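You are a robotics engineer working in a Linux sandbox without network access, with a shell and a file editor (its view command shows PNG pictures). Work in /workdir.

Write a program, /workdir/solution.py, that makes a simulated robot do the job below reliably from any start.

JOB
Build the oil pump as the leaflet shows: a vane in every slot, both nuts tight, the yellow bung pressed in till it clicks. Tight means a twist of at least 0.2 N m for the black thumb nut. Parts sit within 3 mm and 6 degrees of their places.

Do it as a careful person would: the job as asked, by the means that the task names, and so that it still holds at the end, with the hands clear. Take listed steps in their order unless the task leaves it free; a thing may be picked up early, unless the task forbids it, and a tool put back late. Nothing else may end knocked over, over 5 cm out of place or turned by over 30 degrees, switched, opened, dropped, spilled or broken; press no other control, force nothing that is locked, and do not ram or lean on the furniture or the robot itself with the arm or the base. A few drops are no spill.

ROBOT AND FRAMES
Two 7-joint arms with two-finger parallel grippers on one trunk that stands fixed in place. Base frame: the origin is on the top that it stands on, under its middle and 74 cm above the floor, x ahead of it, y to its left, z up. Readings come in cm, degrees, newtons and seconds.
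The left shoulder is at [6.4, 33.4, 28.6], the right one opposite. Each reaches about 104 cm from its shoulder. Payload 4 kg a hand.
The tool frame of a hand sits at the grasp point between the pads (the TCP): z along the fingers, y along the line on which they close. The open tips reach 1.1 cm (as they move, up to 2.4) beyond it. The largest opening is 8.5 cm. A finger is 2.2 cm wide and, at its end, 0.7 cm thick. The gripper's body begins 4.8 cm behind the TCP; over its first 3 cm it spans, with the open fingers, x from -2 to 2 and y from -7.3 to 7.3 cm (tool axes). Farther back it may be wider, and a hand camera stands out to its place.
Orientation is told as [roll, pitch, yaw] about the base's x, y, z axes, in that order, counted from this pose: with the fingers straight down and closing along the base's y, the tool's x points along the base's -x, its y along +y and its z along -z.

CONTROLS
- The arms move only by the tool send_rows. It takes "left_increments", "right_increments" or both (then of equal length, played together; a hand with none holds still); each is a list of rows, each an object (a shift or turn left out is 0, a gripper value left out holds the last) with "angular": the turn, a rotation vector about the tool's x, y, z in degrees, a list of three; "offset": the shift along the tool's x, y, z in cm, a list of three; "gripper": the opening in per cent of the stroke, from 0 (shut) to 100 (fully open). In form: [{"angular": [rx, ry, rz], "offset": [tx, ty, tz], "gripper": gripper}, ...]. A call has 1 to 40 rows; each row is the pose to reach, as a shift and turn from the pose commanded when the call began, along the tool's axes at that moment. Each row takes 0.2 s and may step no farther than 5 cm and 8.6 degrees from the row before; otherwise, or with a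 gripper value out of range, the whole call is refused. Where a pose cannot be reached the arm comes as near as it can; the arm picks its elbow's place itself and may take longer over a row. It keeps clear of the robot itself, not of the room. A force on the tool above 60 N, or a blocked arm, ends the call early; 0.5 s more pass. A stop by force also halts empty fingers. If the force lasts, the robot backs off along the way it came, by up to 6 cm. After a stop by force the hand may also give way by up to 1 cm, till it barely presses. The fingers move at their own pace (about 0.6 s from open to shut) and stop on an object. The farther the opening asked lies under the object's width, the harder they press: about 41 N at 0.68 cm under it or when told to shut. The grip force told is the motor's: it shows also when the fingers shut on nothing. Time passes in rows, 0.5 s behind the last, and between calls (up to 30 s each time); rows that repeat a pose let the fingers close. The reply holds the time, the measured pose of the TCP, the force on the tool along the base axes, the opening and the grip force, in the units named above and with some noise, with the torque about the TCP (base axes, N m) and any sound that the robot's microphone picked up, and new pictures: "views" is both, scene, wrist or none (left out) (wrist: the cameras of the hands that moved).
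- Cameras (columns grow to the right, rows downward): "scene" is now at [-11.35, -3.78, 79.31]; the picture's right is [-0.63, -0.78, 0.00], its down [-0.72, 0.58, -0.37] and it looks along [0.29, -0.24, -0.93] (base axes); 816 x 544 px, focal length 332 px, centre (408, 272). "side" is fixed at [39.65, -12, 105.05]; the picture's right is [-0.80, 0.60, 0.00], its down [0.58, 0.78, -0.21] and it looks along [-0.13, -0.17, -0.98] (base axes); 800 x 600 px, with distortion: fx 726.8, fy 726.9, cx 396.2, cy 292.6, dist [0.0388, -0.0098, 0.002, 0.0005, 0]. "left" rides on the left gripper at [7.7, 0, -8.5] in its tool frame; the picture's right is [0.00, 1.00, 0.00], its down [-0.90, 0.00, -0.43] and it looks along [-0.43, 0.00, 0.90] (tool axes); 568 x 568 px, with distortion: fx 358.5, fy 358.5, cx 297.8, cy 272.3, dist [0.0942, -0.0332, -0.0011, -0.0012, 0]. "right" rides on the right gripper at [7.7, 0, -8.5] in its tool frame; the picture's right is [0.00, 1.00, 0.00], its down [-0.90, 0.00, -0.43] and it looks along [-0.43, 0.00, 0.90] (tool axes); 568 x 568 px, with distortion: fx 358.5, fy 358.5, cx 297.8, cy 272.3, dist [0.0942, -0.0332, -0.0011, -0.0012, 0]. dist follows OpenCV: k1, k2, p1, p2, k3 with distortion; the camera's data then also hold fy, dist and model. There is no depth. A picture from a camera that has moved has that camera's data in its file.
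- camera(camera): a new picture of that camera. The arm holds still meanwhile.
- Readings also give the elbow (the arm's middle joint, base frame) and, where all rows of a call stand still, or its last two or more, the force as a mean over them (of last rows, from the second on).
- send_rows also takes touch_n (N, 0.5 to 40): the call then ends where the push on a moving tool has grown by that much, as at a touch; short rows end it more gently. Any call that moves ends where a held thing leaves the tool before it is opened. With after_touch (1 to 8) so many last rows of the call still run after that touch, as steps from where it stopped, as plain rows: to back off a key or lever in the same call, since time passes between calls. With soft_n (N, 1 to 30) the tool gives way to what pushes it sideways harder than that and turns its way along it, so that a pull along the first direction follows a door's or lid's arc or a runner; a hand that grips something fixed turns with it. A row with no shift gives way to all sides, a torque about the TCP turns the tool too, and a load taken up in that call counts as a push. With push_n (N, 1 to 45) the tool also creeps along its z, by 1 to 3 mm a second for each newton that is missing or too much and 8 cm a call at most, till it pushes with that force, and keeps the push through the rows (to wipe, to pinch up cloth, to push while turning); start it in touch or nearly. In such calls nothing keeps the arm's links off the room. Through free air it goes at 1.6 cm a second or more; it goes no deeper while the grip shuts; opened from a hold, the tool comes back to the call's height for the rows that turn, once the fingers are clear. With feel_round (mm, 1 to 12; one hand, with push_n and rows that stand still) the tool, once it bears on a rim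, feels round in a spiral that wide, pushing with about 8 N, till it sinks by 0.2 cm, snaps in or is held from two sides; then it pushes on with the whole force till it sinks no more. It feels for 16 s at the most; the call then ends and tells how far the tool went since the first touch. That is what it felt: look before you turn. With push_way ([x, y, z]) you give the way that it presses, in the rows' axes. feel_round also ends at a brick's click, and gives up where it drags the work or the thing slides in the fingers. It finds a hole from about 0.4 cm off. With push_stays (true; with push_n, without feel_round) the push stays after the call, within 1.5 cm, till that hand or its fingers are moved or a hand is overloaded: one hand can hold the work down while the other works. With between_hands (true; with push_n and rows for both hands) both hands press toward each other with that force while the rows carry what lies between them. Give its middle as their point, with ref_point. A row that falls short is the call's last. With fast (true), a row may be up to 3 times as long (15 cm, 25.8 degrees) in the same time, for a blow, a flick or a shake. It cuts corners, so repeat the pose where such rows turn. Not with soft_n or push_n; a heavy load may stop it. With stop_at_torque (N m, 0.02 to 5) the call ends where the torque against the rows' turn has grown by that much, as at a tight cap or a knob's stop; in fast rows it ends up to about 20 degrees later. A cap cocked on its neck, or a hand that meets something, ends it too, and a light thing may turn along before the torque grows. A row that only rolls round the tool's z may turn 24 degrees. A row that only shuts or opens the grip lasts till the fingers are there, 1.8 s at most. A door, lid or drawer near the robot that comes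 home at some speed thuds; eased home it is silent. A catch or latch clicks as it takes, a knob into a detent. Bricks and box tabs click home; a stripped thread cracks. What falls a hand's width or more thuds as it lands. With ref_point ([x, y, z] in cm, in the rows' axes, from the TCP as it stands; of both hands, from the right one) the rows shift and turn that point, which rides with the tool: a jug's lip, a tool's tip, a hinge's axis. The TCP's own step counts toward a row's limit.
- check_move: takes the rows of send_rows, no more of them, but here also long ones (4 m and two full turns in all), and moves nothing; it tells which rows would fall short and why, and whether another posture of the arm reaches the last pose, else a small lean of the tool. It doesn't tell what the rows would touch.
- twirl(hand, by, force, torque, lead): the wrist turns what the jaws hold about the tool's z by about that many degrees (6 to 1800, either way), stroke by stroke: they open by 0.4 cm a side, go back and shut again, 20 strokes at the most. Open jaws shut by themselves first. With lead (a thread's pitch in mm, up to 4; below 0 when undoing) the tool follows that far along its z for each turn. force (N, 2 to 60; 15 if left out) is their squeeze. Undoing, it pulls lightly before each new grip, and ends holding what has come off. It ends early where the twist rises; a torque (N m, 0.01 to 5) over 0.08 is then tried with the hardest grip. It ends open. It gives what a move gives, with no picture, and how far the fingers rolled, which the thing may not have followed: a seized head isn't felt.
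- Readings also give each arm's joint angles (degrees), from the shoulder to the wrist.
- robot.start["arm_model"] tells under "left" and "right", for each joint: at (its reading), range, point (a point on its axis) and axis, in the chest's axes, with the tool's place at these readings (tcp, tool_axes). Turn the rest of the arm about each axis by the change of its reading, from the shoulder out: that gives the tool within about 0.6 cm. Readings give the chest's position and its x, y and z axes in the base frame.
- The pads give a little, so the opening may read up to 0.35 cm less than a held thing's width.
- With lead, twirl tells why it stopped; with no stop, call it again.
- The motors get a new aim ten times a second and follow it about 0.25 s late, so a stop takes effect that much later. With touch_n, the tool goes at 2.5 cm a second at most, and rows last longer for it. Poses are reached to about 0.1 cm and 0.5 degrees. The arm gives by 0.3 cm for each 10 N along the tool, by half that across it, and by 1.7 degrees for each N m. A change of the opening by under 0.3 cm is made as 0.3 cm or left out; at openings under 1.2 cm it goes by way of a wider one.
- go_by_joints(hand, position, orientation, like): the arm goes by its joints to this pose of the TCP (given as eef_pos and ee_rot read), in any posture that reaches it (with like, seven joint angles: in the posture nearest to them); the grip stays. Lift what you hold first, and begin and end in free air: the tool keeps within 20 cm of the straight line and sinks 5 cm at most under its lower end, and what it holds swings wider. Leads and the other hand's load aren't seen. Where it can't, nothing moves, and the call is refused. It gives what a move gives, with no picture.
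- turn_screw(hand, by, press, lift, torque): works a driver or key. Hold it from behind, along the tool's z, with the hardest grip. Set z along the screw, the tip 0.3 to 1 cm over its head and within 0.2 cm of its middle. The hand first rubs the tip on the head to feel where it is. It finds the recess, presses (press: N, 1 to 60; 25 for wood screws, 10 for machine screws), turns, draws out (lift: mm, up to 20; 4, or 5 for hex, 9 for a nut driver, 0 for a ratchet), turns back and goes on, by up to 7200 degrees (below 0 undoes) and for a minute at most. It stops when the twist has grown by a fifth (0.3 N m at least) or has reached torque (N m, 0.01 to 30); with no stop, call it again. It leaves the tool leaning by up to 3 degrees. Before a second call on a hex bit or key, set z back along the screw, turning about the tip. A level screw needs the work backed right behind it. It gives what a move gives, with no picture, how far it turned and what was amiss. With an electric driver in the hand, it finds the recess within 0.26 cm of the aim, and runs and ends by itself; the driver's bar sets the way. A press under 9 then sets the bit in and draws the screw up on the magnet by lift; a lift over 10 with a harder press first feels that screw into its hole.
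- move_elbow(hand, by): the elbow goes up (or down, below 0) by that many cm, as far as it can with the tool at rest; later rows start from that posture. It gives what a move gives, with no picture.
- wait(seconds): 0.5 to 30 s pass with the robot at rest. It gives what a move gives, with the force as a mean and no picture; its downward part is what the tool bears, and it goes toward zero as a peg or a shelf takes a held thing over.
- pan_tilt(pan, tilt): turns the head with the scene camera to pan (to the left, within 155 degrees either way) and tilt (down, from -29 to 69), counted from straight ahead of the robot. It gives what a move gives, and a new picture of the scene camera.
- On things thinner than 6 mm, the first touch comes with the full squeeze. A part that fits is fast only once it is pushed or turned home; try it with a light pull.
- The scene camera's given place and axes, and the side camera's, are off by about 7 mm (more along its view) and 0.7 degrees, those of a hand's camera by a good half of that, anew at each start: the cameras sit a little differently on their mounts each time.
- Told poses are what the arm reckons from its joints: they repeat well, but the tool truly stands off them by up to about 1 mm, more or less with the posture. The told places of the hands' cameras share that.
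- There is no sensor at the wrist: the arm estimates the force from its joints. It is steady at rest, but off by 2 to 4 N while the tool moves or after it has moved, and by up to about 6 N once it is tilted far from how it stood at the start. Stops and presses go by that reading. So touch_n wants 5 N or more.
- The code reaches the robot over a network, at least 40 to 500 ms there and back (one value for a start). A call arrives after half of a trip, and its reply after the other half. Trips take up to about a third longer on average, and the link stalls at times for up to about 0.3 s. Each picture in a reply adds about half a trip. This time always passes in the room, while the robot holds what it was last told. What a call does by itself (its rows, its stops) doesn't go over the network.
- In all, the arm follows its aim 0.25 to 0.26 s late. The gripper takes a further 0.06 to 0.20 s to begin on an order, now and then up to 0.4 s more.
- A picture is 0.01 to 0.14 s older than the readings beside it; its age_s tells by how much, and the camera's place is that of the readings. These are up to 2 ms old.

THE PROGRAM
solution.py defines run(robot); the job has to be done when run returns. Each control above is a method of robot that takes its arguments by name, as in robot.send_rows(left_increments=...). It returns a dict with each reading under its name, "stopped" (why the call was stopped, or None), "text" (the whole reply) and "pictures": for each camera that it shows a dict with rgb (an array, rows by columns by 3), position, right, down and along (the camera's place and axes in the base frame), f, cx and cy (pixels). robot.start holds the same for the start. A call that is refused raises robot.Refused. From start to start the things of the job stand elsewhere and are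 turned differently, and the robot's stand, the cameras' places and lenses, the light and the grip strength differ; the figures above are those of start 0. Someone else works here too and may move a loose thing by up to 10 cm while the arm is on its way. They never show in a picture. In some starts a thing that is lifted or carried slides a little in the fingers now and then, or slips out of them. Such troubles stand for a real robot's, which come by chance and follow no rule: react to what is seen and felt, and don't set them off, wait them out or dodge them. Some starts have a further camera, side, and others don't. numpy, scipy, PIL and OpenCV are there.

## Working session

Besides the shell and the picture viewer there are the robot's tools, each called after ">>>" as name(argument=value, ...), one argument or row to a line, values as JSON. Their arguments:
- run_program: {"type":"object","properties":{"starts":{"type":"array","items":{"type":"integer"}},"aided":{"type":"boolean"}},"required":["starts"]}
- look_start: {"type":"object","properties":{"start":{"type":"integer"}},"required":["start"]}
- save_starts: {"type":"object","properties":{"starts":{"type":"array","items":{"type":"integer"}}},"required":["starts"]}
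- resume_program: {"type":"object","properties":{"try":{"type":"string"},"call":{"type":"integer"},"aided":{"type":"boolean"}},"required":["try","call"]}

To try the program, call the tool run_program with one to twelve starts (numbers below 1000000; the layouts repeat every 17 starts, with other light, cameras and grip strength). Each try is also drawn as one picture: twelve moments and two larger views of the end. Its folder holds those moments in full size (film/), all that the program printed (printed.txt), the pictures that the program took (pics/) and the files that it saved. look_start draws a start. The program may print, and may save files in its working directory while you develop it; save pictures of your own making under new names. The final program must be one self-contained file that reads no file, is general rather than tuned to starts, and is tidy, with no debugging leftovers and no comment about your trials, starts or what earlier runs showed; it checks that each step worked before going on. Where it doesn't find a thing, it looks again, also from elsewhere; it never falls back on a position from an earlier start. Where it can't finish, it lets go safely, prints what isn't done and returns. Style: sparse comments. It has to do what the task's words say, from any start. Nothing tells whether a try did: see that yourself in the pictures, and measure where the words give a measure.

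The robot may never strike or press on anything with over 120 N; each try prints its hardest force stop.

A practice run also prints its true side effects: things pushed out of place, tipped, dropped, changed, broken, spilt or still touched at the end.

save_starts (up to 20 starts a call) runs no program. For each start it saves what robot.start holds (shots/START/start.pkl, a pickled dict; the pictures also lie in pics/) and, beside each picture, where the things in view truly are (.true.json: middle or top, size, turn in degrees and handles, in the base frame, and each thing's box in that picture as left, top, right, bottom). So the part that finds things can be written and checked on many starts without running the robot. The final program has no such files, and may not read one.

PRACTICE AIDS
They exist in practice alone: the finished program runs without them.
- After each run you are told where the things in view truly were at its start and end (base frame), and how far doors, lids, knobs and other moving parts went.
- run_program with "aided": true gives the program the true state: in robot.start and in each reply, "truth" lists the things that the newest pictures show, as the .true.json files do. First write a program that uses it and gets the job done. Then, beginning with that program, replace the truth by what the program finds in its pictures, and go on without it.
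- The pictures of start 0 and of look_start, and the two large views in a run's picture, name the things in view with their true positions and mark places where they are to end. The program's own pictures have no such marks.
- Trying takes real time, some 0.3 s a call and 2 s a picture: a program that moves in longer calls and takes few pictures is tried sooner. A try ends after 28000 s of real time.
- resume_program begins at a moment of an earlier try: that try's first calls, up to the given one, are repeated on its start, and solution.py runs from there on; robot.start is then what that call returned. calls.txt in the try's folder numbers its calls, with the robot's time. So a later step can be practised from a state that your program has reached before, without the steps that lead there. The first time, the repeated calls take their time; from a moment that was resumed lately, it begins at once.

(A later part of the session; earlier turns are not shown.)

```bash
cd /workdir && ls && ls src dev && cat /tmp/s.py && cat dev/t21.py && cat dev/mk.sh && wc -l src/*.py
```

```text
dev
pics
runs
shots
solution.py
src
start0
summ.py
t.png
t1.png
t2.png
t3.png
dev:
ba0.py
base0.py
chaos.py
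draw.py
ed.py
fake.py
fit3.pkl
fit5.pkl
fit6.pkl
k0.py
lg.sh
lib.py
mk.sh
mont.py
ortho0.py
rs.sh
show.py
show2.py
show3.py
survey0.py
t10.py
t11.py
t12.py
t13.py
t13.sh
t14.py
t15.py
t16.py
t17.py
t18.py
t19.py
t20.py
t21.py
t22.py
t4.py
t5.py
t6.py
t7.py
t8.py
t9.py
tail.py
x.py
x1.py
x10.py
x11.py
x2.py
x3.py
x4.py
x5.py
x6.py
x7.py
x8.py
x9.py
xb.py
xc.py
xr.py

src:
a_geom.py
b_kin.py
c_shapes.py
d_vision.py
e_arm.py
f_find.py
f_spot.py
g_plan.py
h_bench.py
i_job.py
j_job.py
exec(open('/workdir/dev/t21.py').read().split("if __name__=='__main__':\n    j,arm")[0])
j,arm,goal=scene('052_start129',539,549,10)
t0=time.time();print(np.round(arm.route(goal)),time.time()-t0)
j.body=j.cell.all('body')[0];j.fitted=[t for t in j.cell.things if t.kind in ORDER and t is not arm.held]
w=j.planner.deliver(arm.held,j.seats('bung'),inv(arm.hold),2.)
t0=time.time();print(np.round(arm.route(w.q)),time.time()-t0)
for f in sorted(glob.glob('/workdir/runs/05[2]*/route*.pkl')+glob.glob('/workdir/runs/04[79]*/route*.pkl')):
    run=f.split('/')[-2];n=int(f.split('route')[1][:-4]);st=sorted(glob.glob(f'/workdir/runs/{run}/state*'))[0]
    j,arm,goal=scene(run,int(st[-8:-4]),n,int(run.split('start')[1])%17);t0=time.time()
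    try: r=len(arm.route(goal))
    except Blocked: r='blocked'
    print(run,n,r,round(time.time()-t0,1))
exec(open('/workdir/dev/t19.py').read().split("if __name__=='__main__':\n    j,f=load")[0])
Thing.tries=0
def scene(run,state,route,k):
    j,f=load(f'/workdir/runs/{run}/state{state:04d}.pkl',k)
    side,q,goal,opening,qs,things,hold=pickle.load(open(f'/workdir/runs/{run}/route{route}.pkl','rb'))
    for a,qq in zip(j.cell.arms,qs): j.cell.now=f.set(a.side,qq,0);a._posts=None
    j.cell.now[side+'_opening']=opening
    arm,=[a for a in j.cell.arms if a.side==side];arm.bias=np.eye(4);arm.aim=arm.reckoned
    j.cell.things=[Thing(kd,T) for kd,T in things];arm.held=None
    if hold is not None and hold is not False:
        arm.held=min(j.cell.things,key=lambda t:np.linalg.norm(t.T-arm.T@hold));arm.hold=hold;arm.width=opening
    return j,arm,goal
if __name__=='__main__':
    j,arm,goal=scene('052_start129',539,549,10)
    print(arm.q,arm.T[:3,3],arm.T[:3,2],arm.T[:3,0],arm.room(arm.q),arm.link_room(arm.q))
    T=arm.chain.tool(goal);print(goal,T[:3,3],T[:3,2],arm.room(goal),arm.link_room(goal))
    q=arm.q;T=arm.T;out=unit((T[:3,3]-arm.foot)*(1,1,0))
    for up, away in sorted(itertools.product((3, 7, 12, 20, 30), (0, 5, 11, -8)), key=lambda p: p[0] + abs(p[1])):
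        s=arm.chain.solve(shifted(T, up * UP + away * out), q[2])
        ok=arm.chain.slack(s)>3
        print(up,away,round(float(arm.chain.slack(s)),1),*( [round(float(arm.link_room(s)),1),round(arm.room(s),1),arm.clear(q,s,(min(.6*arm.room(q),arm.room(q))-.05,2))] if ok else []))
#!/bin/bash
# builds solution.py from src plus optional extra files
cd /workdir
python3 - "$@" <<'PY'
import sys,glob
parts=[open(f).read().strip('\n') for f in sorted(glob.glob('src/*.py'))+sys.argv[1:]]
open('solution.py','w').write('\n\n\n'.join(parts)+'\n')
PY
python3 -c "import ast;ast.parse(open('solution.py').read())" && wc -l solution.py
   133 src/a_geom.py
    70 src/b_kin.py
   277 src/c_shapes.py
   253 src/d_vision.py
   308 src/e_arm.py
   185 src/f_find.py
   187 src/f_spot.py
   332 src/g_plan.py
   299 src/h_bench.py
   221 src/i_job.py
   316 src/j_job.py
  2581 total
```

```bash
cd /workdir && cat src/e_arm.py
```

```text
STROKE = 8.55
ROOMY = 3.
GRAZE = 0.15
TALLEST = 27.
SWIVELS = np.arange(-90, 91, 10.)
HEAD_POST = [((0, 0, 0), (0, 0, 3), 6.3), ((4.2, 0, 9), (-9, 0, 9), 4.9), ((0, 0, 9), (-13, 0, 75), 3.6),
             ((-12, 0, 76), (-12, 0, 84), 12.)]


class Cell:
    """The robot, its latest readings, and what is known to stand on the bench."""

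    def __init__(self, robot):
        self.robot, self.now = robot, robot.start
        self.things, self.level, self.clicks = [], 0., 0
        self.arms = [Arm(self, side) for side in ('left', 'right')]

    def all(self, kind):
        return [t for t in self.things if t.kind == kind]


class Arm:
    def __init__(self, cell, side):
        self.cell, self.side, self.lens = cell, side, Lens()
        self.chain = Chain(cell.now['arm_model'][side], cell.now['chest position'])
        self.foot = self.chain.shoulder * (1, 1, 0)
        self.held, self.hold, self.width = None, None, 0.
        self.bias, self.aim = np.eye(4), self.reckoned
        self._posts = None

    @property
    def reckoned(self):
        R = Rotation.from_euler('xyz', self.read('ee_rot'), degrees=True).as_matrix()
        return pose(self.read('eef_pos'), R @ DOWN)

    @property
    def T(self):
        """The tool's pose, with what the last picture showed of the arm's own error."""
        return self.bias @ self.reckoned

    @property
    def goal(self):
        """The pose last commanded, from which rows count."""
        return self.bias @ self.aim

    @property
    def q(self):
        return self.read('joint angles')

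    @property
    def opening(self):
        return float(self.read('opening'))

    @property
    def fell_short(self):
        return 'out of reach' in self.cell.now['text']

    def read(self, name):
        return np.array(self.cell.now[f'{self.side}_{name}'], float)

    def column(self):
        return [(self.foot + 4 * UP, self.foot + 20 * UP, 5.9), (self.foot + 22 * UP, self.foot + 29 * UP, 7.2)]

    def posts(self):
        """The rest of the robot as capsules, with the margin that the robot itself keeps."""
        if self._posts is None:
            other, = [arm for arm in self.cell.arms if arm is not self]
            joints = [T[:3, 3] for T in other.chain.frames(other.q)]
            links = [(a, b, r) for a, b, r in zip(joints, joints[1:], (8., 8., 11.))]
            self._posts = [(np.array(a, float), np.array(b, float), r) for a, b, r in HEAD_POST + other.column() + links]
        return self._posts

    def hand_room(self, T, opening, skip=(), enough=ROOMY):
        """How far the hand stays from the bench, the things and the robot."""
        hand = Hand.at(opening)
        cloud = apply(T, hand.cloud)
        least = min(enough, cloud[:, 2].min() - self.cell.level + GRAZE)
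        middle = apply(T, [0, 0, -11])
        for a, b, r in self.column() + self.posts():
            if least > 0 and line_distance(middle, a, b) < r + 15 + least:
                least = min(least, line_distance(cloud, a, b).min() - r)
        things = [t for t in self.cell.things if t not in skip and t is not self.held]
        if things and least > 0:
            back = inv(T)
            apart = box_distance(hand.poses, hand.half, apply(back, [t.centre for t in things]))
            for thing, distances in zip(things, apart.T):
                near = distances < thing.shape.radius + least
                if least > 0 and near.any():
                    least = thing.distance(cloud, least)
                    points = apply(back @ thing.T, thing.shape.cloud)
                    least = min(least, box_distance(hand.poses[near], hand.half[near], points).min())
        return least

    def link_room(self, q):
        """How far the links stay from tall things and the robot, for any number of postures."""
        shoulder, elbow, wrist, tool = self.chain.frames(q)
        s, e, w = (T[..., None, :3, 3] for T in (shoulder, elbow, wrist))
        share = np.linspace(0, 1, 7)[:, None]
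        lower = np.concatenate([e + share * (w - e), w + 8 * tool[..., None, :3, 2]], -2)
        points = np.concatenate([s + share[1:] * (e - s), lower], -2)
        room = [line_distance(points, a, b).min(-1) - r - 5.2 for a, b, r in self.posts()]
        room += [line_distance(lower, a, b).min(-1) - r - 4.6 for a, b, r in self.column()]
        room.append(points[..., 2].min(-1) - 14)
        hand = apply(tool, [(0, 0, -20), (0, 0, -12), (0, 0, -4), (6.5, -3, -15), (6.5, 3, -15), (7, 0, -10)])
        room.append((line_distance(hand, s, e) - (4.5, 4.5, 6, 2.5, 2.5, 2.5)).min(-1) - 6)
        for thing in self.cell.all('leaflet'):
            room.append(thing.shape.solids[0].distance(apply(inv(thing.T), points)).min(-1) - 6.5)
        return np.min(room, axis=0)

    def postures(self, poses, slack=3.):
        """Joint paths through these poses, one for each elbow place, and what each costs (inf if it won't do)."""
        q = self.chain.solve(np.asarray(poses)[..., None, :, :, :], SWIVELS[:, None])
        free = np.minimum(q - self.chain.low, self.chain.high - q).min(-2)
        steady = abs(np.diff(q, axis=-2)).max((-1, -2), initial=0) < 45
        with np.errstate(invalid='ignore'):
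            fit = (free.min(-1) > slack) & steady & (q[..., 5].min(-1) > 12) & (q[..., 3].min(-1) > 15)
        tight = np.maximum(1 - free / (15, 15, 15, 9, 15, 12, 20), 0) ** 2
        return q, np.where(fit, tight.sum(-1) * 3 + (SWIVELS / 70) ** 2, np.inf)

    def posture(self, poses, near=None):
        """The best joint path through these poses and its cost, or None."""
        q, cost = self.postures(poses)
        if near is not None:
            cost = cost + np.nan_to_num(abs(q[:, 0] - near).max(-1)) / 200
        for i in np.argsort(cost)[:np.isfinite(cost).sum()]:
            if self.link_room(q[i]).min() > 0.3:
                return q[i], cost[i]
        return None

    def room(self, q, enough=ROOMY):
        """How far hand and load stay from everything in this posture."""
        T = self.chain.tool(q)
        least = self.hand_room(T, self.opening, enough=enough)
        if self.held:
            load = Thing('load', T @ self.hold, self.held.shape)
            cloud = apply(load.T, load.shape.corners)
            least = min([least, cloud[:, 2].min() - self.cell.level]
                        + [line_distance(cloud, a, b).min() - r + 1 for a, b, r in self.column() + self.posts()]
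                        + [load.clearance(t, enough) for t in self.cell.things if t is not self.held])
        return least

    def clear(self, a, b, margins):
        """Whether the straight way between two postures is free; the margin grows away from its ends."""
        tools = self.chain.tool(np.linspace(a, b, 9))
        length = np.linalg.norm(np.diff(tools[:, :3, 3], axis=0), axis=1).sum() + abs(b - a).max() / 8
        share = np.linspace(0, 1, int(length / 1.5) + 3)[1:-1]
        path = a + share[:, None] * (b - a)
        need = np.minimum(np.minimum(margins[0] + 0.1 * length * share, margins[1] + 0.1 * length * (1 - share)), 2.2)
        if self.link_room(path).min() < min(0, *self.link_room(np.array([a, b]))):
            return False
        order = np.argsort(np.arange(len(share)) * 0.618 % 1)
        return all(self.room(path[i], need[i] + 0.01) >= need[i] for i in order)

    def perches(self, outward=0.):
        """Postures with the hand high above everything, in front of the shoulder."""
        for bearing in (outward + np.array([0, 20, 40, -20])) * np.sign(self.foot[1]):
            found = self.posture([pose(self.foot + about(2, bearing) @ (32, 0, TALLEST + 13), leaning(bearing + 180, 0))], self.q)
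            if found:
                yield found[0][0]

    def route(self, goal):
        """Postures that lead to the goal through free air."""
        start = self.q
        ends = [min(0.6 * self.room(q), self.room(q)) - 0.05 for q in (start, goal)]
        if self.clear(start, goal, ends):
            return [goal]
        rng = np.random.default_rng(0)

        def stops(q):
            T = self.chain.tool(q)
            out = unit((T[:3, 3] - self.foot) * (1, 1, 0))
            for up, away in sorted(itertools.product((3, 7, 12, 20, 30), (0, 5, 11, -8)), key=lambda p: p[0] + abs(p[1])):
                yield self.chain.solve(shifted(T, up * UP + away * out), q[2])
            for spread in np.linspace(8, 45, 60):
                yield q + rng.normal(0, spread, 7) + (goal + start - 2 * q) * rng.uniform(0, 0.5)

        def by_way_of(*postures):
            return [q for q in postures if q is not start and q is not goal] + [goal]

        reached = [[(start, ends[0])], [(goal, ends[1])]]
        for pair in zip(stops(start), stops(goal)):
            for side, q in enumerate(pair):
                if self.chain.slack(q) < 3 or self.link_room(q) < 0.5 or self.room(q) < 2.2:
                    continue
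                root, margin = reached[side][0]
                if self.clear(root, q, (margin, 2)):
                    reached[side].append((q, 2))
                    for other, margin in reached[1 - side][:1] + reached[1 - side][1:][-3:]:
                        if self.clear(q, other, (2, margin)):
                            return by_way_of(other, q) if side else by_way_of(q, other)
        for perch in self.perches():
            links = [next((q for q, margin in side if self.clear(q, perch, (margin, 2))), None) for side in reached]
            if all(q is not None for q in links):
                return by_way_of(links[0], perch, links[1])
        raise Blocked('no free way for the arm')

    def call(self, control, aims=None, **arguments):
        """Runs a control that is to lead the tool through these poses."""
        try:
            self.cell.now = getattr(self.cell.robot, control)(**arguments)
        except self.cell.robot.Refused as refusal:
            raise Refusal(f'the robot refused a move: {refusal}') from None
        self.cell.clicks += bool(re.search('heard.*(snap|click)', self.cell.now['text']))
        for arm in self.cell.arms:
            if arm is not self:
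                arm._posts = None
        if aims is None:
            self.aim = self.reckoned
        elif self.cell.now['stopped'] or gap(aims[-1], self.reckoned)[0] > 0.6:
            passed = np.vstack([between(a, b, np.arange(11) / 10) for a, b in zip([self.aim, *aims], aims)])
            nearest = passed[np.linalg.norm(passed - self.reckoned, axis=(1, 2)).argmin()]
            self.aim = nearest if gap(nearest, self.reckoned)[0] < 0.25 else self.reckoned
        else:
            self.aim = aims[-1]
        if self.held:
            self.held.T = self.T @ self.hold
            if self.opening < 0.6 * self.width - 0.1 or 'left the' in (self.cell.now['stopped'] or ''):
                part, self.held = self.held, None
                raise Lost(part, 'slipped out of the fingers')
        return self.cell.now['stopped']

    def travel(self, goal):
        self.bias = np.eye(4)
        for stop in self.route(goal):
            start = self.q
            for legs in range(1, 9):
                path = self.chain.tool(np.linspace(start, stop, 8 * legs + 1))[:, :3, 3]
                pieces = [path[8 * i:8 * i + 9] for i in range(legs)]
                if all(line_distance(p, p[0], p[-1] + 1e-6).max() < 9 and p[:, 2].min() > min(p[0, 2], p[-1, 2]) - 3
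                       for p in pieces):
                    break
            for q in np.linspace(start, stop, legs + 1)[1:]:
                self.leg(q)

    def leg(self, q, splits=2):
        """Goes straight to a posture; if the robot refuses that, in shorter legs, and lastly in rows."""
        T = self.chain.tool(q)
        angles = Rotation.from_matrix(T[:3, :3] @ DOWN).as_euler('xyz', degrees=True)
        try:
            stopped = self.call('go_by_joints', [T], hand=self.side, position=T[:3, 3].tolist(),
                                orientation=angles.tolist(), like=q.tolist())
        except Refusal:
            if splits:
                self.leg((self.q + q) / 2, splits - 1)
                return self.leg(q, splits - 1)
            stopped = self.play(self.chain.tool(np.linspace(self.q, q, int(abs(q - self.q).sum() / 4) + 2)[1:]))
        if stopped or gap(self.T, T)[0] > 1.5:
            raise Trouble(f'the arm was stopped on its way: {stopped}')

    def play(self, poses, opening=None, **options):
        """Runs through the poses, one for each row; tells why it stopped early, if it did."""
        poses = np.asarray(poses)
        grips = [{} if w is None else {'gripper': float(np.clip(100 * w / STROKE, 0, 100))}
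                 for w in np.broadcast_to(opening, len(poses))]
        for i in range(0, len(poses), 40):
            some = poses[i:i + 40]
            options[f'{self.side}_increments'] = [
                dict(offset=M[:3, 3].tolist(), angular=turn_of(M[:3, :3]).tolist(), **grip)
                for M, grip in zip(inv(self.goal) @ some, grips[i:])]
            stopped = self.call('send_rows', None if 'push_n' in options else inv(self.bias) @ some, **options)
            if stopped:
                return stopped
        return None

    def line(self, T, step):
        distance, angle = gap(self.goal, T)
        n = int(np.ceil(max(distance / step, angle / 6, 1)))
        return between(self.goal, T, np.arange(1, n + 1) / n)

    def move(self, T, step=1.5, **options):
        return self.play(self.line(T, step), **options)

    def strain(self, T):
        """Moves the commanded pose while the hand is held back by what it bears on; false if the arm can't."""
        if self.move(T, 0.2) or self.fell_short:
            return False
        self.aim = inv(self.bias) @ T
        return True

    def settle(self, T):
        """Goes to a pose in free air, and trims off any error beyond the joints' dead band."""
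        for _ in range(3):
            if self.move(T, 0.5, touch_n=20.):
                raise Trouble('the hand met something')
            distance, angle = gap(self.T, T)
            if distance < 0.075 and angle < 0.5:
                return
            self.aim = between(self.aim, self.reckoned, 0.7)
        if distance > 0.3:
            raise Trouble('the arm falls short of its aim')

    def fingers(self, opening):
        self.play([self.goal], opening)

    def look(self):
        picture = self.cell.robot.camera(camera=self.side)['pictures'][self.side]
        view = View(picture, self.lens, self.T, self.opening)
        view.told = self.bias @ view.told
        return view

    def register(self, view, things, others):
        """Corrects the arm's pose by where a view shows things whose places are known."""
        before = view.T
        refine([Trace(view, t, others) for t in things], {view: (0.08, 0.08, 0.08, 0.12, 0.12, 0.12)}, (4, 2.5, 1.5))
        change = view.T @ inv(before)
        self.bias, view.tool = change @ self.bias, change @ view.tool
        if self.held:
            self.held.T = self.T @ self.hold
```

```bash
cd /workdir && cat src/i_job.py src/j_job.py
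```

```text
TOUCH = 12.
PLATE, ROTOR = 0.6, 2.4
NUT_START, NUT_SEAT, BOSS_TOP, BUNG_SEAT = 8.18, 7.62, 8.1, 7.2


class Handler(Bench):
    """Takes parts, carries them and puts them down."""

    def stops(self, part, rests, fall=0.25):
        """Places on the bench where the part may be put down, turned in one of these ways."""
        level = self.cell.level
        return [Seat(flat(*spot[:2], 0, yaw) @ resting(part.kind, R, level), LIFT, 0, fall, level + 0.02)
                for spot in self.free_spots(part) for R in rests for yaw in range(0, 360, 30)]

    def detour(self, planner, part, seats):
        """A carry to a place on the bench from which the work can go on, or None."""
        upright = self.stops(part, [np.eye(3)])
        fallen = [(self.stops(part, [R]), upright) for R in FALLEN[part.kind]]
        for stops, onward in [(upright, seats), *fallen]:
            for _ in range(8):
                way = stops and planner.carry(part, stops)
                if not way:
                    break
                if onward and self.planner.carry(part, onward, way.put.part, 600):
                    return way
                stops = [s for s in stops if gap(s.T, way.put.part)[0] > 4 or gap(s.T, way.put.part)[1] > 40]
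        stops = part.kind in TIPPING and tilt_of(part.T) > 135 and self.stops(part, [TIPPING[part.kind]], 0.6)
        return stops and planner.carry(part, stops)

    def plan(self, part, seats):
        return self.planner.carry(part, seats) or self.detour(self.planner, part, seats)

    def press(self, part, way, depth, force, shift=0 * UP):
        """Presses on a part with the shut fingers, and may draw it along."""
        arm = self.arm
        arm.travel(way.q)
        if self.body.clearance(part) < 1:
            arm.register(arm.look(), [self.body] + [t for t in self.fitted if t is not part], self.others())
        arm.fingers(0)
        arm.move(shifted(way.tool, 0.5 * UP), 1., touch_n=20.)
        arm.move(shifted(way.tool, -depth * UP), 0.1, touch_n=force)
        if shift.any():
            arm.play([arm.goal] * 4 + list(arm.line(shifted(arm.goal, shift), 0.25)),
                     push_n=force, push_way=(-arm.goal[2, :3]).tolist())
        arm.move(shifted(arm.goal, LIFT * UP), 0.7)
        arm.fingers(5)

    def drag(self, part):
        """Draws a part that is hemmed in toward the open; false if there is no way."""
        others = self.others(part)

        def crest(aside):
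            line = part.centre + aside + np.outer(np.arange(0, 6, 0.05), UP)
            return line[np.argmax([part.distance(p[None]) > 0 for p in line] * (line[:, 2] > part.centre[2] + 0.2))]

        def room(shift):
            moved = Thing(part.kind, shifted(part.T, shift))
            return min([moved.clearance(t, 4) for t in others] + [np.linalg.norm(moved.centre - self.arm.foot) / 6])

        least = min(room(0 * UP), 0) - 0.1
        shifts = [s for r in (2.5, 4.5, 7) for s in at(circle(r, n=24), 0) if all(room(s * k / 8) > least for k in range(1, 9))]
        shifts = sorted([s for s in shifts if room(s) > room(0 * UP) + 0.3], key=lambda s: np.linalg.norm(s) / 5 - room(s))
        cloud = (apply(part.T, part.shape.corners) - part.centre) * (1, 1, 0)
        for share, shift in itertools.product((0, 0.7), shifts[:12]):
            way = self.planner.poke(crest(share * cloud[np.argmax(cloud @ shift)]), part, shift)
            if way:
                self.planner.shunned.append(way.tool)
                self.press(part, way, 0.15, 9., shift)
                part.T = shifted(part.T, shift)
                return True
        return False

    def relay(self, part, seats):
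        """Has the other arm bring a part within easy reach; false if it can't."""
        helper, = [arm for arm in self.cell.arms if arm is not self.main]
        self.park(self.main, 55)
        self.arm = helper
        if all(view.lens is not helper.lens for view in self.overview):
            self.overview += self.sweep(helper)
            self.note_obstacles(self.overview, helper.foot)
            self.park(helper)
        way = self.detour(Planner(helper), part, seats)
        if way:
            helper.fingers(way.opening)
            helper.travel(way.q)
            self.grasp(part, way, np.eye(4))
            self.put_down(way.put)
        self.dismiss()
        return bool(way)

    def dismiss(self):
        self.park(self.arm)
        self.arm = self.main

    def grasp(self, part, way, change):
        """Takes a part that lies by this change off the place for which the way was planned, and lifts it."""
        arm, tool, path = self.arm, change @ way.tool, change @ way.path
        arm.move(path[0], opening=way.opening)
        arm.fingers(way.opening)
        stopped = arm.play(np.vstack([arm.line(path[2], 0.45), between(path[2], tool, np.arange(1, 5) / 4)]), touch_n=TOUCH)
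        if stopped and gap(arm.T, tool)[0] > 0.25:
            stopped = arm.move(tool, 0.2, touch_n=TOUCH) and gap(arm.T, tool)[0] > 0.25
        else:
            stopped = False
        if not stopped:
            arm.fingers(0)
        if stopped or not -0.5 < arm.opening - way.width < 0.25 or arm.opening < 0.12:
            arm.fingers(way.opening)
            arm.move(path[0])
            self.planner.shunned.append(way.tool)
            part.misses += 1
            raise Lost(part, "couldn't be gripped")
        arm.held, arm.width, arm.hold = part, way.width, self.squared(inv(arm.T) @ change @ way.part, way.grip)
        arm.play(np.vstack([arm.line(path[2], 0.35), path[1::-1]]))
        if arm.room(arm.q) < 0:
            self.retreat()

    def fetch(self, part, seats):
        """Takes the part; gives the way to a seat, or to a place on the bench where it can be gripped anew."""
        arm = self.arm
        for _ in range(7):
            way = self.plan(part, seats)
            if not way:
                hemmed = min(part.clearance(t) for t in self.others(part)) < 1
                self.sighted(part)
                if not (hemmed and self.drag(part) or self.relay(part, seats) or self.drag(part)):
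                    break
                raise Lost(part, 'has been moved into the open')
            wide = max([w for w in (6.5, 5., 3.5) if arm.hand_room(way.hover, w) > 0.8] + [way.opening])
            if arm.opening > wide + 0.5 and arm.hand_room(way.hover, arm.opening) < 1.2 or arm.opening < wide - 0.5:
                arm.fingers(wide)
            self.planner.shunned.append(way.tool)
            arm.travel(way.q)
            self.planner.shunned.pop()
            before = part.T
            if not self.confirm(part, arm.look()):
                raise Lost(part, "isn't where it was")
            if gap(part.T, before)[0] < 0.5 and gap(part.T, before)[1] < 4:
                self.grasp(part, way, part.T @ inv(before))
                return way.put
        self.planner.shunned.clear()
        part.tries += 1
        raise Trouble(f'no way to grip the {part.kind}')

    def sighted(self, part):
        if not self.confirm(part, self.close_view(part.centre, 17)):
            raise Lost(part, "isn't where it was")

    @staticmethod
    def squared(hold, grip):
        """The pads centre a part and turn it flat against themselves."""
        ideal = inv(grip)
        angle = turn_of(hold[:3, :3] @ ideal[:3, :3].T)[1]
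        return pose(hold[:3, 3] * (1, 0, 1), about(1, angle) @ ideal[:3, :3])

    def measure_hold(self, view):
        """Measures how the part lies between the pads, even after a slide; a wide one shows their middle."""
        arm, part, others = self.arm, self.arm.held, self.others()
        axes, expected = view.tool[:3, :3], part.T
        wide = part.kind in ('plate', 'ring')
        roll = 0.4 if wide or part.kind == 'cover' else 1
        freedom = (0.1, 0.05, 0.1, 0.05, 0.4, 0.05) if part.kind == 'vane' else (0.25, 0.1, 0.25, roll, 3, roll)
        refine([Trace(view, part, others)], {part: freedom}, (4, 2.5, 1.5), axes)
        part.score, kept = agreement([Trace(view, part, others)]), part.T
        if part.kind != 'vane':
            x, z, angle = pairs(*[np.arange(-0.9, 0.91, 0.075)] * 2, np.arange(-24, 25, 3))
            frame = pose(apply(expected, part.shape.centre), axes)
            part.T = expected
            lock_on([Trace(view, part, others)], part, frame @ pose(np.c_[x, 0 * x, z], about(1, angle)) @ inv(frame))
            refine([Trace(view, part, others)], {part: (0.4, 0.1, 0.4, roll, 6, roll)}, (4, 2.5, 1.5), axes)
            slid = agreement([Trace(view, part, others)])
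            part.score, part.T = (slid, part.T) if slid > part.score + 0.12 else (part.score, kept)
        arm.hold = inv(view.tool) @ part.T
        if wide and part.score > 0.5:
            aside = np.clip(apply(arm.hold, part.shape.centre)[1], -0.15, 0.15)
            arm.lens.error[0] -= aside
            arm.hold[1, 3] -= aside
            part.T = view.tool @ arm.hold

    def lower(self, way):
        """Slides the held part down onto its seat; tells how far above the planned depth it stopped."""
        arm, seat = self.arm, way.seat
        tool = way.part @ inv(arm.hold)
        arm.settle(shifted(tool, (seat.entry + (0.25 if seat.entry else 0.9)) * UP))
        heights = [*np.arange(seat.entry + 0.75, seat.entry - 0.6, -0.1), *np.arange(seat.entry - 0.7, way.drop, -0.2)]
        short = np.inf
        for _ in range(4):
            left = [h for h in heights if way.drop + 0.02 < h < arm.goal[2, 3] - tool[2, 3] - 0.02] + [way.drop]
            stopped = arm.play(pose(np.outer(left, UP)) @ tool, touch_n=TOUCH)
            before, short = short, arm.T[2, 3] - tool[2, 3] - way.drop
            if not stopped or short < seat.give or short > before - 0.15:
                break
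        return short

    def release(self, way):
        arm = self.arm
        part, arm.held = arm.held, None
        part.T, part.askew = way.part, False
        arm.fingers(slack_opening(arm.width))
        up = way.hover[2, 3] - arm.T[2, 3]
        arm.play([shifted(arm.goal, h * UP) for h in (0.3, 0.7, *np.linspace(1.3, max(up, 1.5), int(up) + 1))])

    def put_down(self, way):
        self.arm.travel(way.q)
        if self.arm is self.main:
            self.measure_hold(self.arm.look())
        self.lower(way)
        part = self.arm.held
        self.release(way)
        if 0.1 < abs(part.T[2, 2]) < 0.9:
            raise Lost(part, 'has been tipped over')

    def set_down(self):
        """Puts the held part on a bare place of the bench."""
        arm, upright, fallen = self.arm, [np.eye(3)], FALLEN[self.arm.held.kind]
        for rests, fall in (upright, 0.25), (fallen, 0.25), (upright, 1.5), (fallen, 1.5), ([arm.held.T[:3, :3]], 1.5):
            stops = self.stops(arm.held, rests, fall)
            way = stops and Planner(arm).deliver(arm.held, stops, inv(arm.hold), arm.width)
            if way:
                return self.put_down(way)
        raise Trouble(f'no place to put the {arm.held.kind} down')
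PATIENCE = 14
TIGHT = 0.2
ORDER = ['plate', 'rotor', 'ring', *['vane'] * 6, 'plate', 'cover', 'nut', 'nut', 'bung']


class Job(Handler):
    def seat(self, z, top, fall, floor, across=0., spin=0., sweep=0., on=None, give=0.3):
        """A seat at a height over the body's foot, where things stand up to the height top."""
        base = self.body.T if on is None else flat(*on.T[:2, 3], self.cell.level, yaw_of(on.T))
        T = base @ flat(0, 0, z, spin) @ flat(across, 0)
        return Seat(T, max(STUD_TOP, top) + 1.3 - z, top - z, fall, floor + self.cell.level + 0.2, sweep, on, give)

    def seats(self, kind):
        """The free seats for the next part."""
        done = {t.kind: t for t in self.fitted}
        low, high = DECK + PLATE, DECK + PLATE + ROTOR
        if kind == 'plate':
            z = high if done else DECK
            return [self.seat(z, STUD_TOP, 1.6 - 0.6 * bool(done), z)]
        if kind == 'rotor':
            return [self.seat(low, SHAFT_TOP, 1.2, low)]
        if kind == 'ring':
            return [self.seat(low, STUD_TOP, 1.6, low)]
        if kind == 'cover':
            return [self.seat(high + PLATE, STUD_TOP, 0.8, high + PLATE)]
        if kind == 'bung':
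            return [self.seat(BUNG_SEAT + 0.2, BOSS_TOP, 0, BOSS_TOP + 0.2, on=done['cover'], give=0.5)]
        if kind == 'vane':
            seats = [self.seat(low, high, 1.6, high, SLOT, a, on=done['rotor']) for a in SIX]
        else:
            seats = [self.seat(NUT_START - 0.15, STUD_TOP, 0, BOSS_TOP, STUD, a, 80, give=0.45) for a in (0, 180)]
        return [s for s in seats if all(np.linalg.norm((t.T - s.T)[:2, 3]) > 0.7 for t in self.fitted if t.kind == kind)]

    def nests(self, kind):
        seats = [s.T for s in self.seats(kind)] if kind == ORDER[len(self.fitted)] else []
        return super().nests(kind) + seats

    def fit(self, part):
        """Brings a part to a free seat and lowers it; gives the way, with the part still in the hand."""
        arm, seats = self.arm, self.seats(part.kind)
        for _ in range(5):
            way = self.fetch(part, seats)
            if way.seat in seats:
                break
            self.put_down(way)
        else:
            raise Trouble(f'the {part.kind} could not be brought into a good grip')
        arm.travel(way.q)
        for _ in range(2 if part.kind == 'vane' else 3):
            arm.move(shifted(way.part @ inv(arm.hold), (way.seat.entry + 0.7) * UP), 0.5, touch_n=20.)
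            view = arm.look()
            self.measure_hold(view)
            if gap(way.part @ inv(arm.hold), way.tool)[1] > 8:
                way = self.planner.deliver(part, seats, inv(arm.hold), arm.width)
                if not way:
                    raise Trouble(f'the {part.kind} has turned between the pads')
                self.retreat()
                arm.travel(way.q)
                continue
            arm.register(view, [self.body] + self.fitted, self.others())
            if way.seat.on:
                before = way.seat.on.T
                fit_on_bench([view], way.seat.on, self.others(), (2.5, 1.5), (0.05, 0.05, 0.005, 0.01, 0.01, 3))
                way.part = way.seat.on.T @ inv(before) @ way.part
            if self.lower(way) < way.seat.give:
                return way
        raise Trouble(f"the {part.kind} doesn't slide into place")

    def shows(self, part, view):
        """Whether a view shows the part on the pump; if so, its place is measured."""
        self.arm.register(view, [self.body] + [t for t in self.fitted if t is not part], self.others())
        if part.kind == 'vane':
            return self.slot_filled(part, view)
        lock_on([Trace(view, part, self.others())], part, pose(np.outer(np.arange(-0.3, 1.01, 0.05), UP)))
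        spin = 2 if PERIOD.get(part.kind, 1) else 0.01
        part.score = fit_on_bench([view], part, self.others(), (2.5, 1.5), (0.06, 0.06, 0.3, 0.5, 0.5, spin))
        return part.score > 0.3 and tinted(part.kind, colour([view], part, self.others()))

    def slot_filled(self, vane, view):
        """An empty slot shows the bronze plate below; a vane is as grey as the rotor, but darker."""
        rotor, = self.cell.all('rotor')
        slot = shades([view], apply(vane.T, at(np.c_[np.arange(-3, 4) / 10, np.zeros(7)], 2.35)), [self.body])
        steel = shades([view], apply(rotor.T, at(hexagon(1.5), ROTOR)), [self.body])
        return (len(slot) > 3 and len(steel) > 1 and np.mean(warmth(slot) < np.median(warmth(steel)) + 0.06) > 0.7
                and np.median(slot) < 0.8 * np.median(steel))

    def sight(self, part):
        """Looks at a part on the pump from where the hand is, and from elsewhere if that doesn't show it."""
        place = part.T
        if self.shows(part, self.arm.look()):
            return
        self.retreat()
        for view in self.close_views(part.centre, 17, 2):
            part.T = place
            if self.shows(part, view):
                return
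        part.T = place
        raise Lost(part, "isn't on its seat")

    def push(self, part, points, height, force):
        ways = [self.planner.poke(apply(part.T, point), part) for point in points]
        if not any(ways):
            raise Trouble(f'no room to press the {part.kind}')
        for way in filter(None, ways):
            self.press(part, way, height + 0.03 * force, force)

    def stack(self, part):
        self.release(self.fit(part))
        self.arm.fingers(max(self.arm.opening, 5))

    def bed(self, part):
        """Makes sure that a part lies all the way down."""
        seat = min(self.seats(part.kind), key=lambda s: np.linalg.norm(s.T[:3, 3] - part.centre))
        for last in (False, True):
            self.sight(part)
            height = part.T[2, 3] - seat.T[2, 3]
            if height < 0.25:
                return
            if not last:
                self.push(part, part.shape.spots[[0, 3]], height, 15.)
                part.T = shifted(part.T, -height * UP)
        part.askew = True
        raise Trouble(f'the {part.kind} hangs above its seat')

    def start_nut(self, nut):
        """Sets a nut on a stud and turns it till a light pull shows that the thread has it."""
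        arm = self.arm
        way = self.fit(nut)
        pressed, axis = arm.goal, way.part[:3, 3]
        arm.play([swung(pressed, axis, -a) for a in np.linspace(0, way.seat.sweep, 14)[1:]])
        before = arm.T
        arm.move(shifted(arm.goal, (before[2, 3] - arm.goal[2, 3] + 0.3) * UP), 0.15)
        if arm.T[2, 3] - before[2, 3] > 0.17:
            raise Trouble("the nut didn't take the thread")
        arm.move(before, 0.15)
        way.part = flat(*axis[:2], self.cell.level + NUT_START)
        self.release(way)

    def stroke(self, turns, slack):
        """Turns the nut in the hardest grip, then opens and goes back."""
        arm = self.arm
        stopped = arm.play(turns, 0)
        if not stopped or 'left the' in stopped:
            reached = np.argmin([gap(T, arm.goal)[1] for T in turns])
            stopped = arm.play([turns[reached], *turns[reached::-1]] if stopped else turns[::-1], slack)
        if stopped:
            raise Trouble(f'the hand was stopped at the nut: {stopped}')

    def run_down(self, nut):
        """Turns the nut in strokes till it sinks no more and the pads slip on it in their hardest grip."""
        arm, width = self.arm, FACES['nut'][0].width
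        seat = flat(*nut.T[:2, 3], self.cell.level + NUT_SEAT)
        way = self.planner.strokes(nut, shifted(seat, 0.1 * UP))
        arm.fingers(width + 1.4)
        self.planner.shunned.append(way.tool)
        arm.travel(way.q)
        self.sight(nut)
        tool = shifted(way.tool, (nut.T - seat)[:3, 3] * (1, 1, 0))
        if gap(arm.T, way.hover)[0] > 1 or arm.move(tool, 0.5, touch_n=TOUCH):
            raise Trouble("the fingers can't get round the nut")
        self.planner.shunned.pop()
        turns = [swung(tool, nut.T[:3, 3], -a) for a in np.linspace(0, way.sweep, int(way.sweep / 8) + 2)]
        heights = []
        for _ in range(12):
            arm.fingers(width + 1.4)
            if not self.shows(nut, arm.look()):
                raise Trouble('the nut is hard to see')
            heights.append(nut.T[2, 3] - seat[2, 3])
            if len(heights) > 2 and heights[-3] - heights[-1] < 0.16:
                if heights[-1] < 0.26:
                    nut.T = seat
                    arm.move(shifted(tool, LIFT * UP), 0.7)
                    return
                if heights[-1] > 0.5:
                    nut.askew = True
                    break
            for _ in range(round(450 / way.sweep)):
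                self.stroke(turns, width + 0.8)
        raise Trouble("the nut doesn't run down")

    def roll(self, way):
        """Presses one pad on a nut's rim and draws it along; gives the greatest twist that the nut bore."""
        arm = self.arm
        zero, start = arm.read('wrist_force'), arm.T[:3, 3]
        wanted, twist = np.array([way.bite, 0., 0.]), 0.
        for _ in range(40):
            force, moved = way.axes @ (arm.read('wrist_force') - zero), way.axes @ (arm.T[:3, 3] - start)
            twist = max(twist, -force[1] * RIM / 100)
            if twist > 1.4 * TIGHT or (abs(moved) > (1.2, 1.1, 0.5)).any():
                break
            if force[0] > way.bite - 4 or wanted[1]:
                wanted[1] = force[1] - 10
            if not arm.strain(shifted(arm.goal, np.clip((force - wanted) / 45, -0.35, 0.35) @ way.axes)):
                break
        arm.strain(arm.T)
        arm.move(shifted(arm.T, 0.5 * way.axes[0]), 0.2)
        return twist

    def proves_tight(self, nut):
        """Adds to a nut's twist and measures it with one pad, which can press harder than the grip does."""
        arm, way = self.arm, self.planner.rub(nut)
        if not way:
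            return False
        self.planner.shunned.append(way.tool)
        arm.travel(way.q)
        arm.fingers(STROKE)
        arm.register(arm.look(), [self.body] + self.fitted, self.others())
        tight = False
        for _ in range(3):
            if tight or arm.move(way.tool, 0.5, touch_n=TOUCH):
                break
            tight = self.roll(way) > 1.2 * TIGHT
        arm.move(shifted(arm.goal, LIFT * UP), 0.7)
        return tight

    def tighten(self, nut):
        for _ in range(2):
            self.run_down(nut)
            if self.proves_tight(nut) or self.proves_tight(nut):
                return
        print("A nut is down and the hardest grip slips on it, but its twist couldn't be measured.")

    def set_bung(self, bung):
        """Sets the bung in its hole and pushes it on while the pads keep it straight."""
        way = self.fit(bung)
        self.cell.clicks = 0
        self.arm.move(shifted(self.arm.goal, -0.9 * UP), 0.1, touch_n=22.)
        self.release(way)
        self.arm.fingers(5)

    def press_home(self, bung):
        for force in (30., 40., 40., None):
            self.sight(bung)
            height = bung.T[2, 3] - self.cell.level - BUNG_SEAT
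            if height < (0.5 if self.cell.clicks else 0.15):
                return
            if force:
                self.cell.clicks = 0
                self.push(bung, [(0, 0, 2)], height, force)
        bung.askew = True
        raise Trouble("the bung doesn't click home")

    def survey(self):
        self.find_pump()
        self.take_stock(self.overview)
        self.study_pump()

    def add(self, kind):
        """Fits one part; any that lies on the pump is taken first."""
        if not self.loose(kind) and kind not in self.last_seen:
            self.take_stock(self.sweep(self.arm))
        loose = sorted(self.loose(kind), key=lambda t: (t.tries, self.body.clearance(t) > 2.9))
        part = loose[0] if loose else self.search(kind, self.last_seen.get(kind, self.body.centre))
        place, finish = {'nut': (self.start_nut, self.tighten),
                         'bung': (self.set_bung, self.press_home)}.get(kind, (self.stack, self.bed))
        seat = nested(part, [s.T for s in self.seats(kind)])
        if part.askew or seat is None or part.bottom - seat[2, 3] > 0.9:
            place(part)
        elif kind not in ('nut', 'bung'):
            part.T = seat
        finish(part)
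        self.fitted.append(part)
        self.planner.shunned.clear()

    def recover(self, trouble):
        """Gets the hands free, and finds a part that has been lost."""
        if isinstance(trouble, Lost):
            self.cell.things.remove(trouble.part)
            self.last_seen[trouble.part.kind] = trouble.part.centre
        self.retreat()
        if self.arm.held:
            self.set_down()
        if self.arm is not self.main:
            self.dismiss()
        if isinstance(trouble, Lost):
            lost = trouble.part
            if lost.misses > 2:
                self.ghosts.append(lost.centre)
            found = self.search(lost.kind, lost.centre)
            found.misses = lost.misses * (np.linalg.norm(found.centre - lost.centre) < 1)

    def assemble(self):
        trouble, patience = None, PATIENCE
        while len(self.fitted) < len(ORDER):
            try:
                if trouble:
                    self.recover(trouble)
                self.add(ORDER[len(self.fitted)])
                trouble, patience = None, PATIENCE
            except (Trouble, ValueError) as new:
                trouble, patience = new, patience - (5 if isinstance(new, Missing) else 1)
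                if patience <= 0:
                    raise

    def leave(self):
        """Lets go of anything that is held, and takes the hands away from the work."""
        for _ in range(3):
            with contextlib.suppress(Trouble, ValueError):
                self.retreat()
                if self.arm.held:
                    self.set_down()
            with contextlib.suppress(Trouble, ValueError):
                self.park(self.arm)
            if not self.arm.held:
                break


def run(robot):
    job = Job(robot)
    try:
        job.survey()
        job.assemble()
    except Exception as trouble:
        print(f"Not done: {', '.join(ORDER[len(job.fitted):])} ({trouble}).")
    if job.body:
        job.leave()
```

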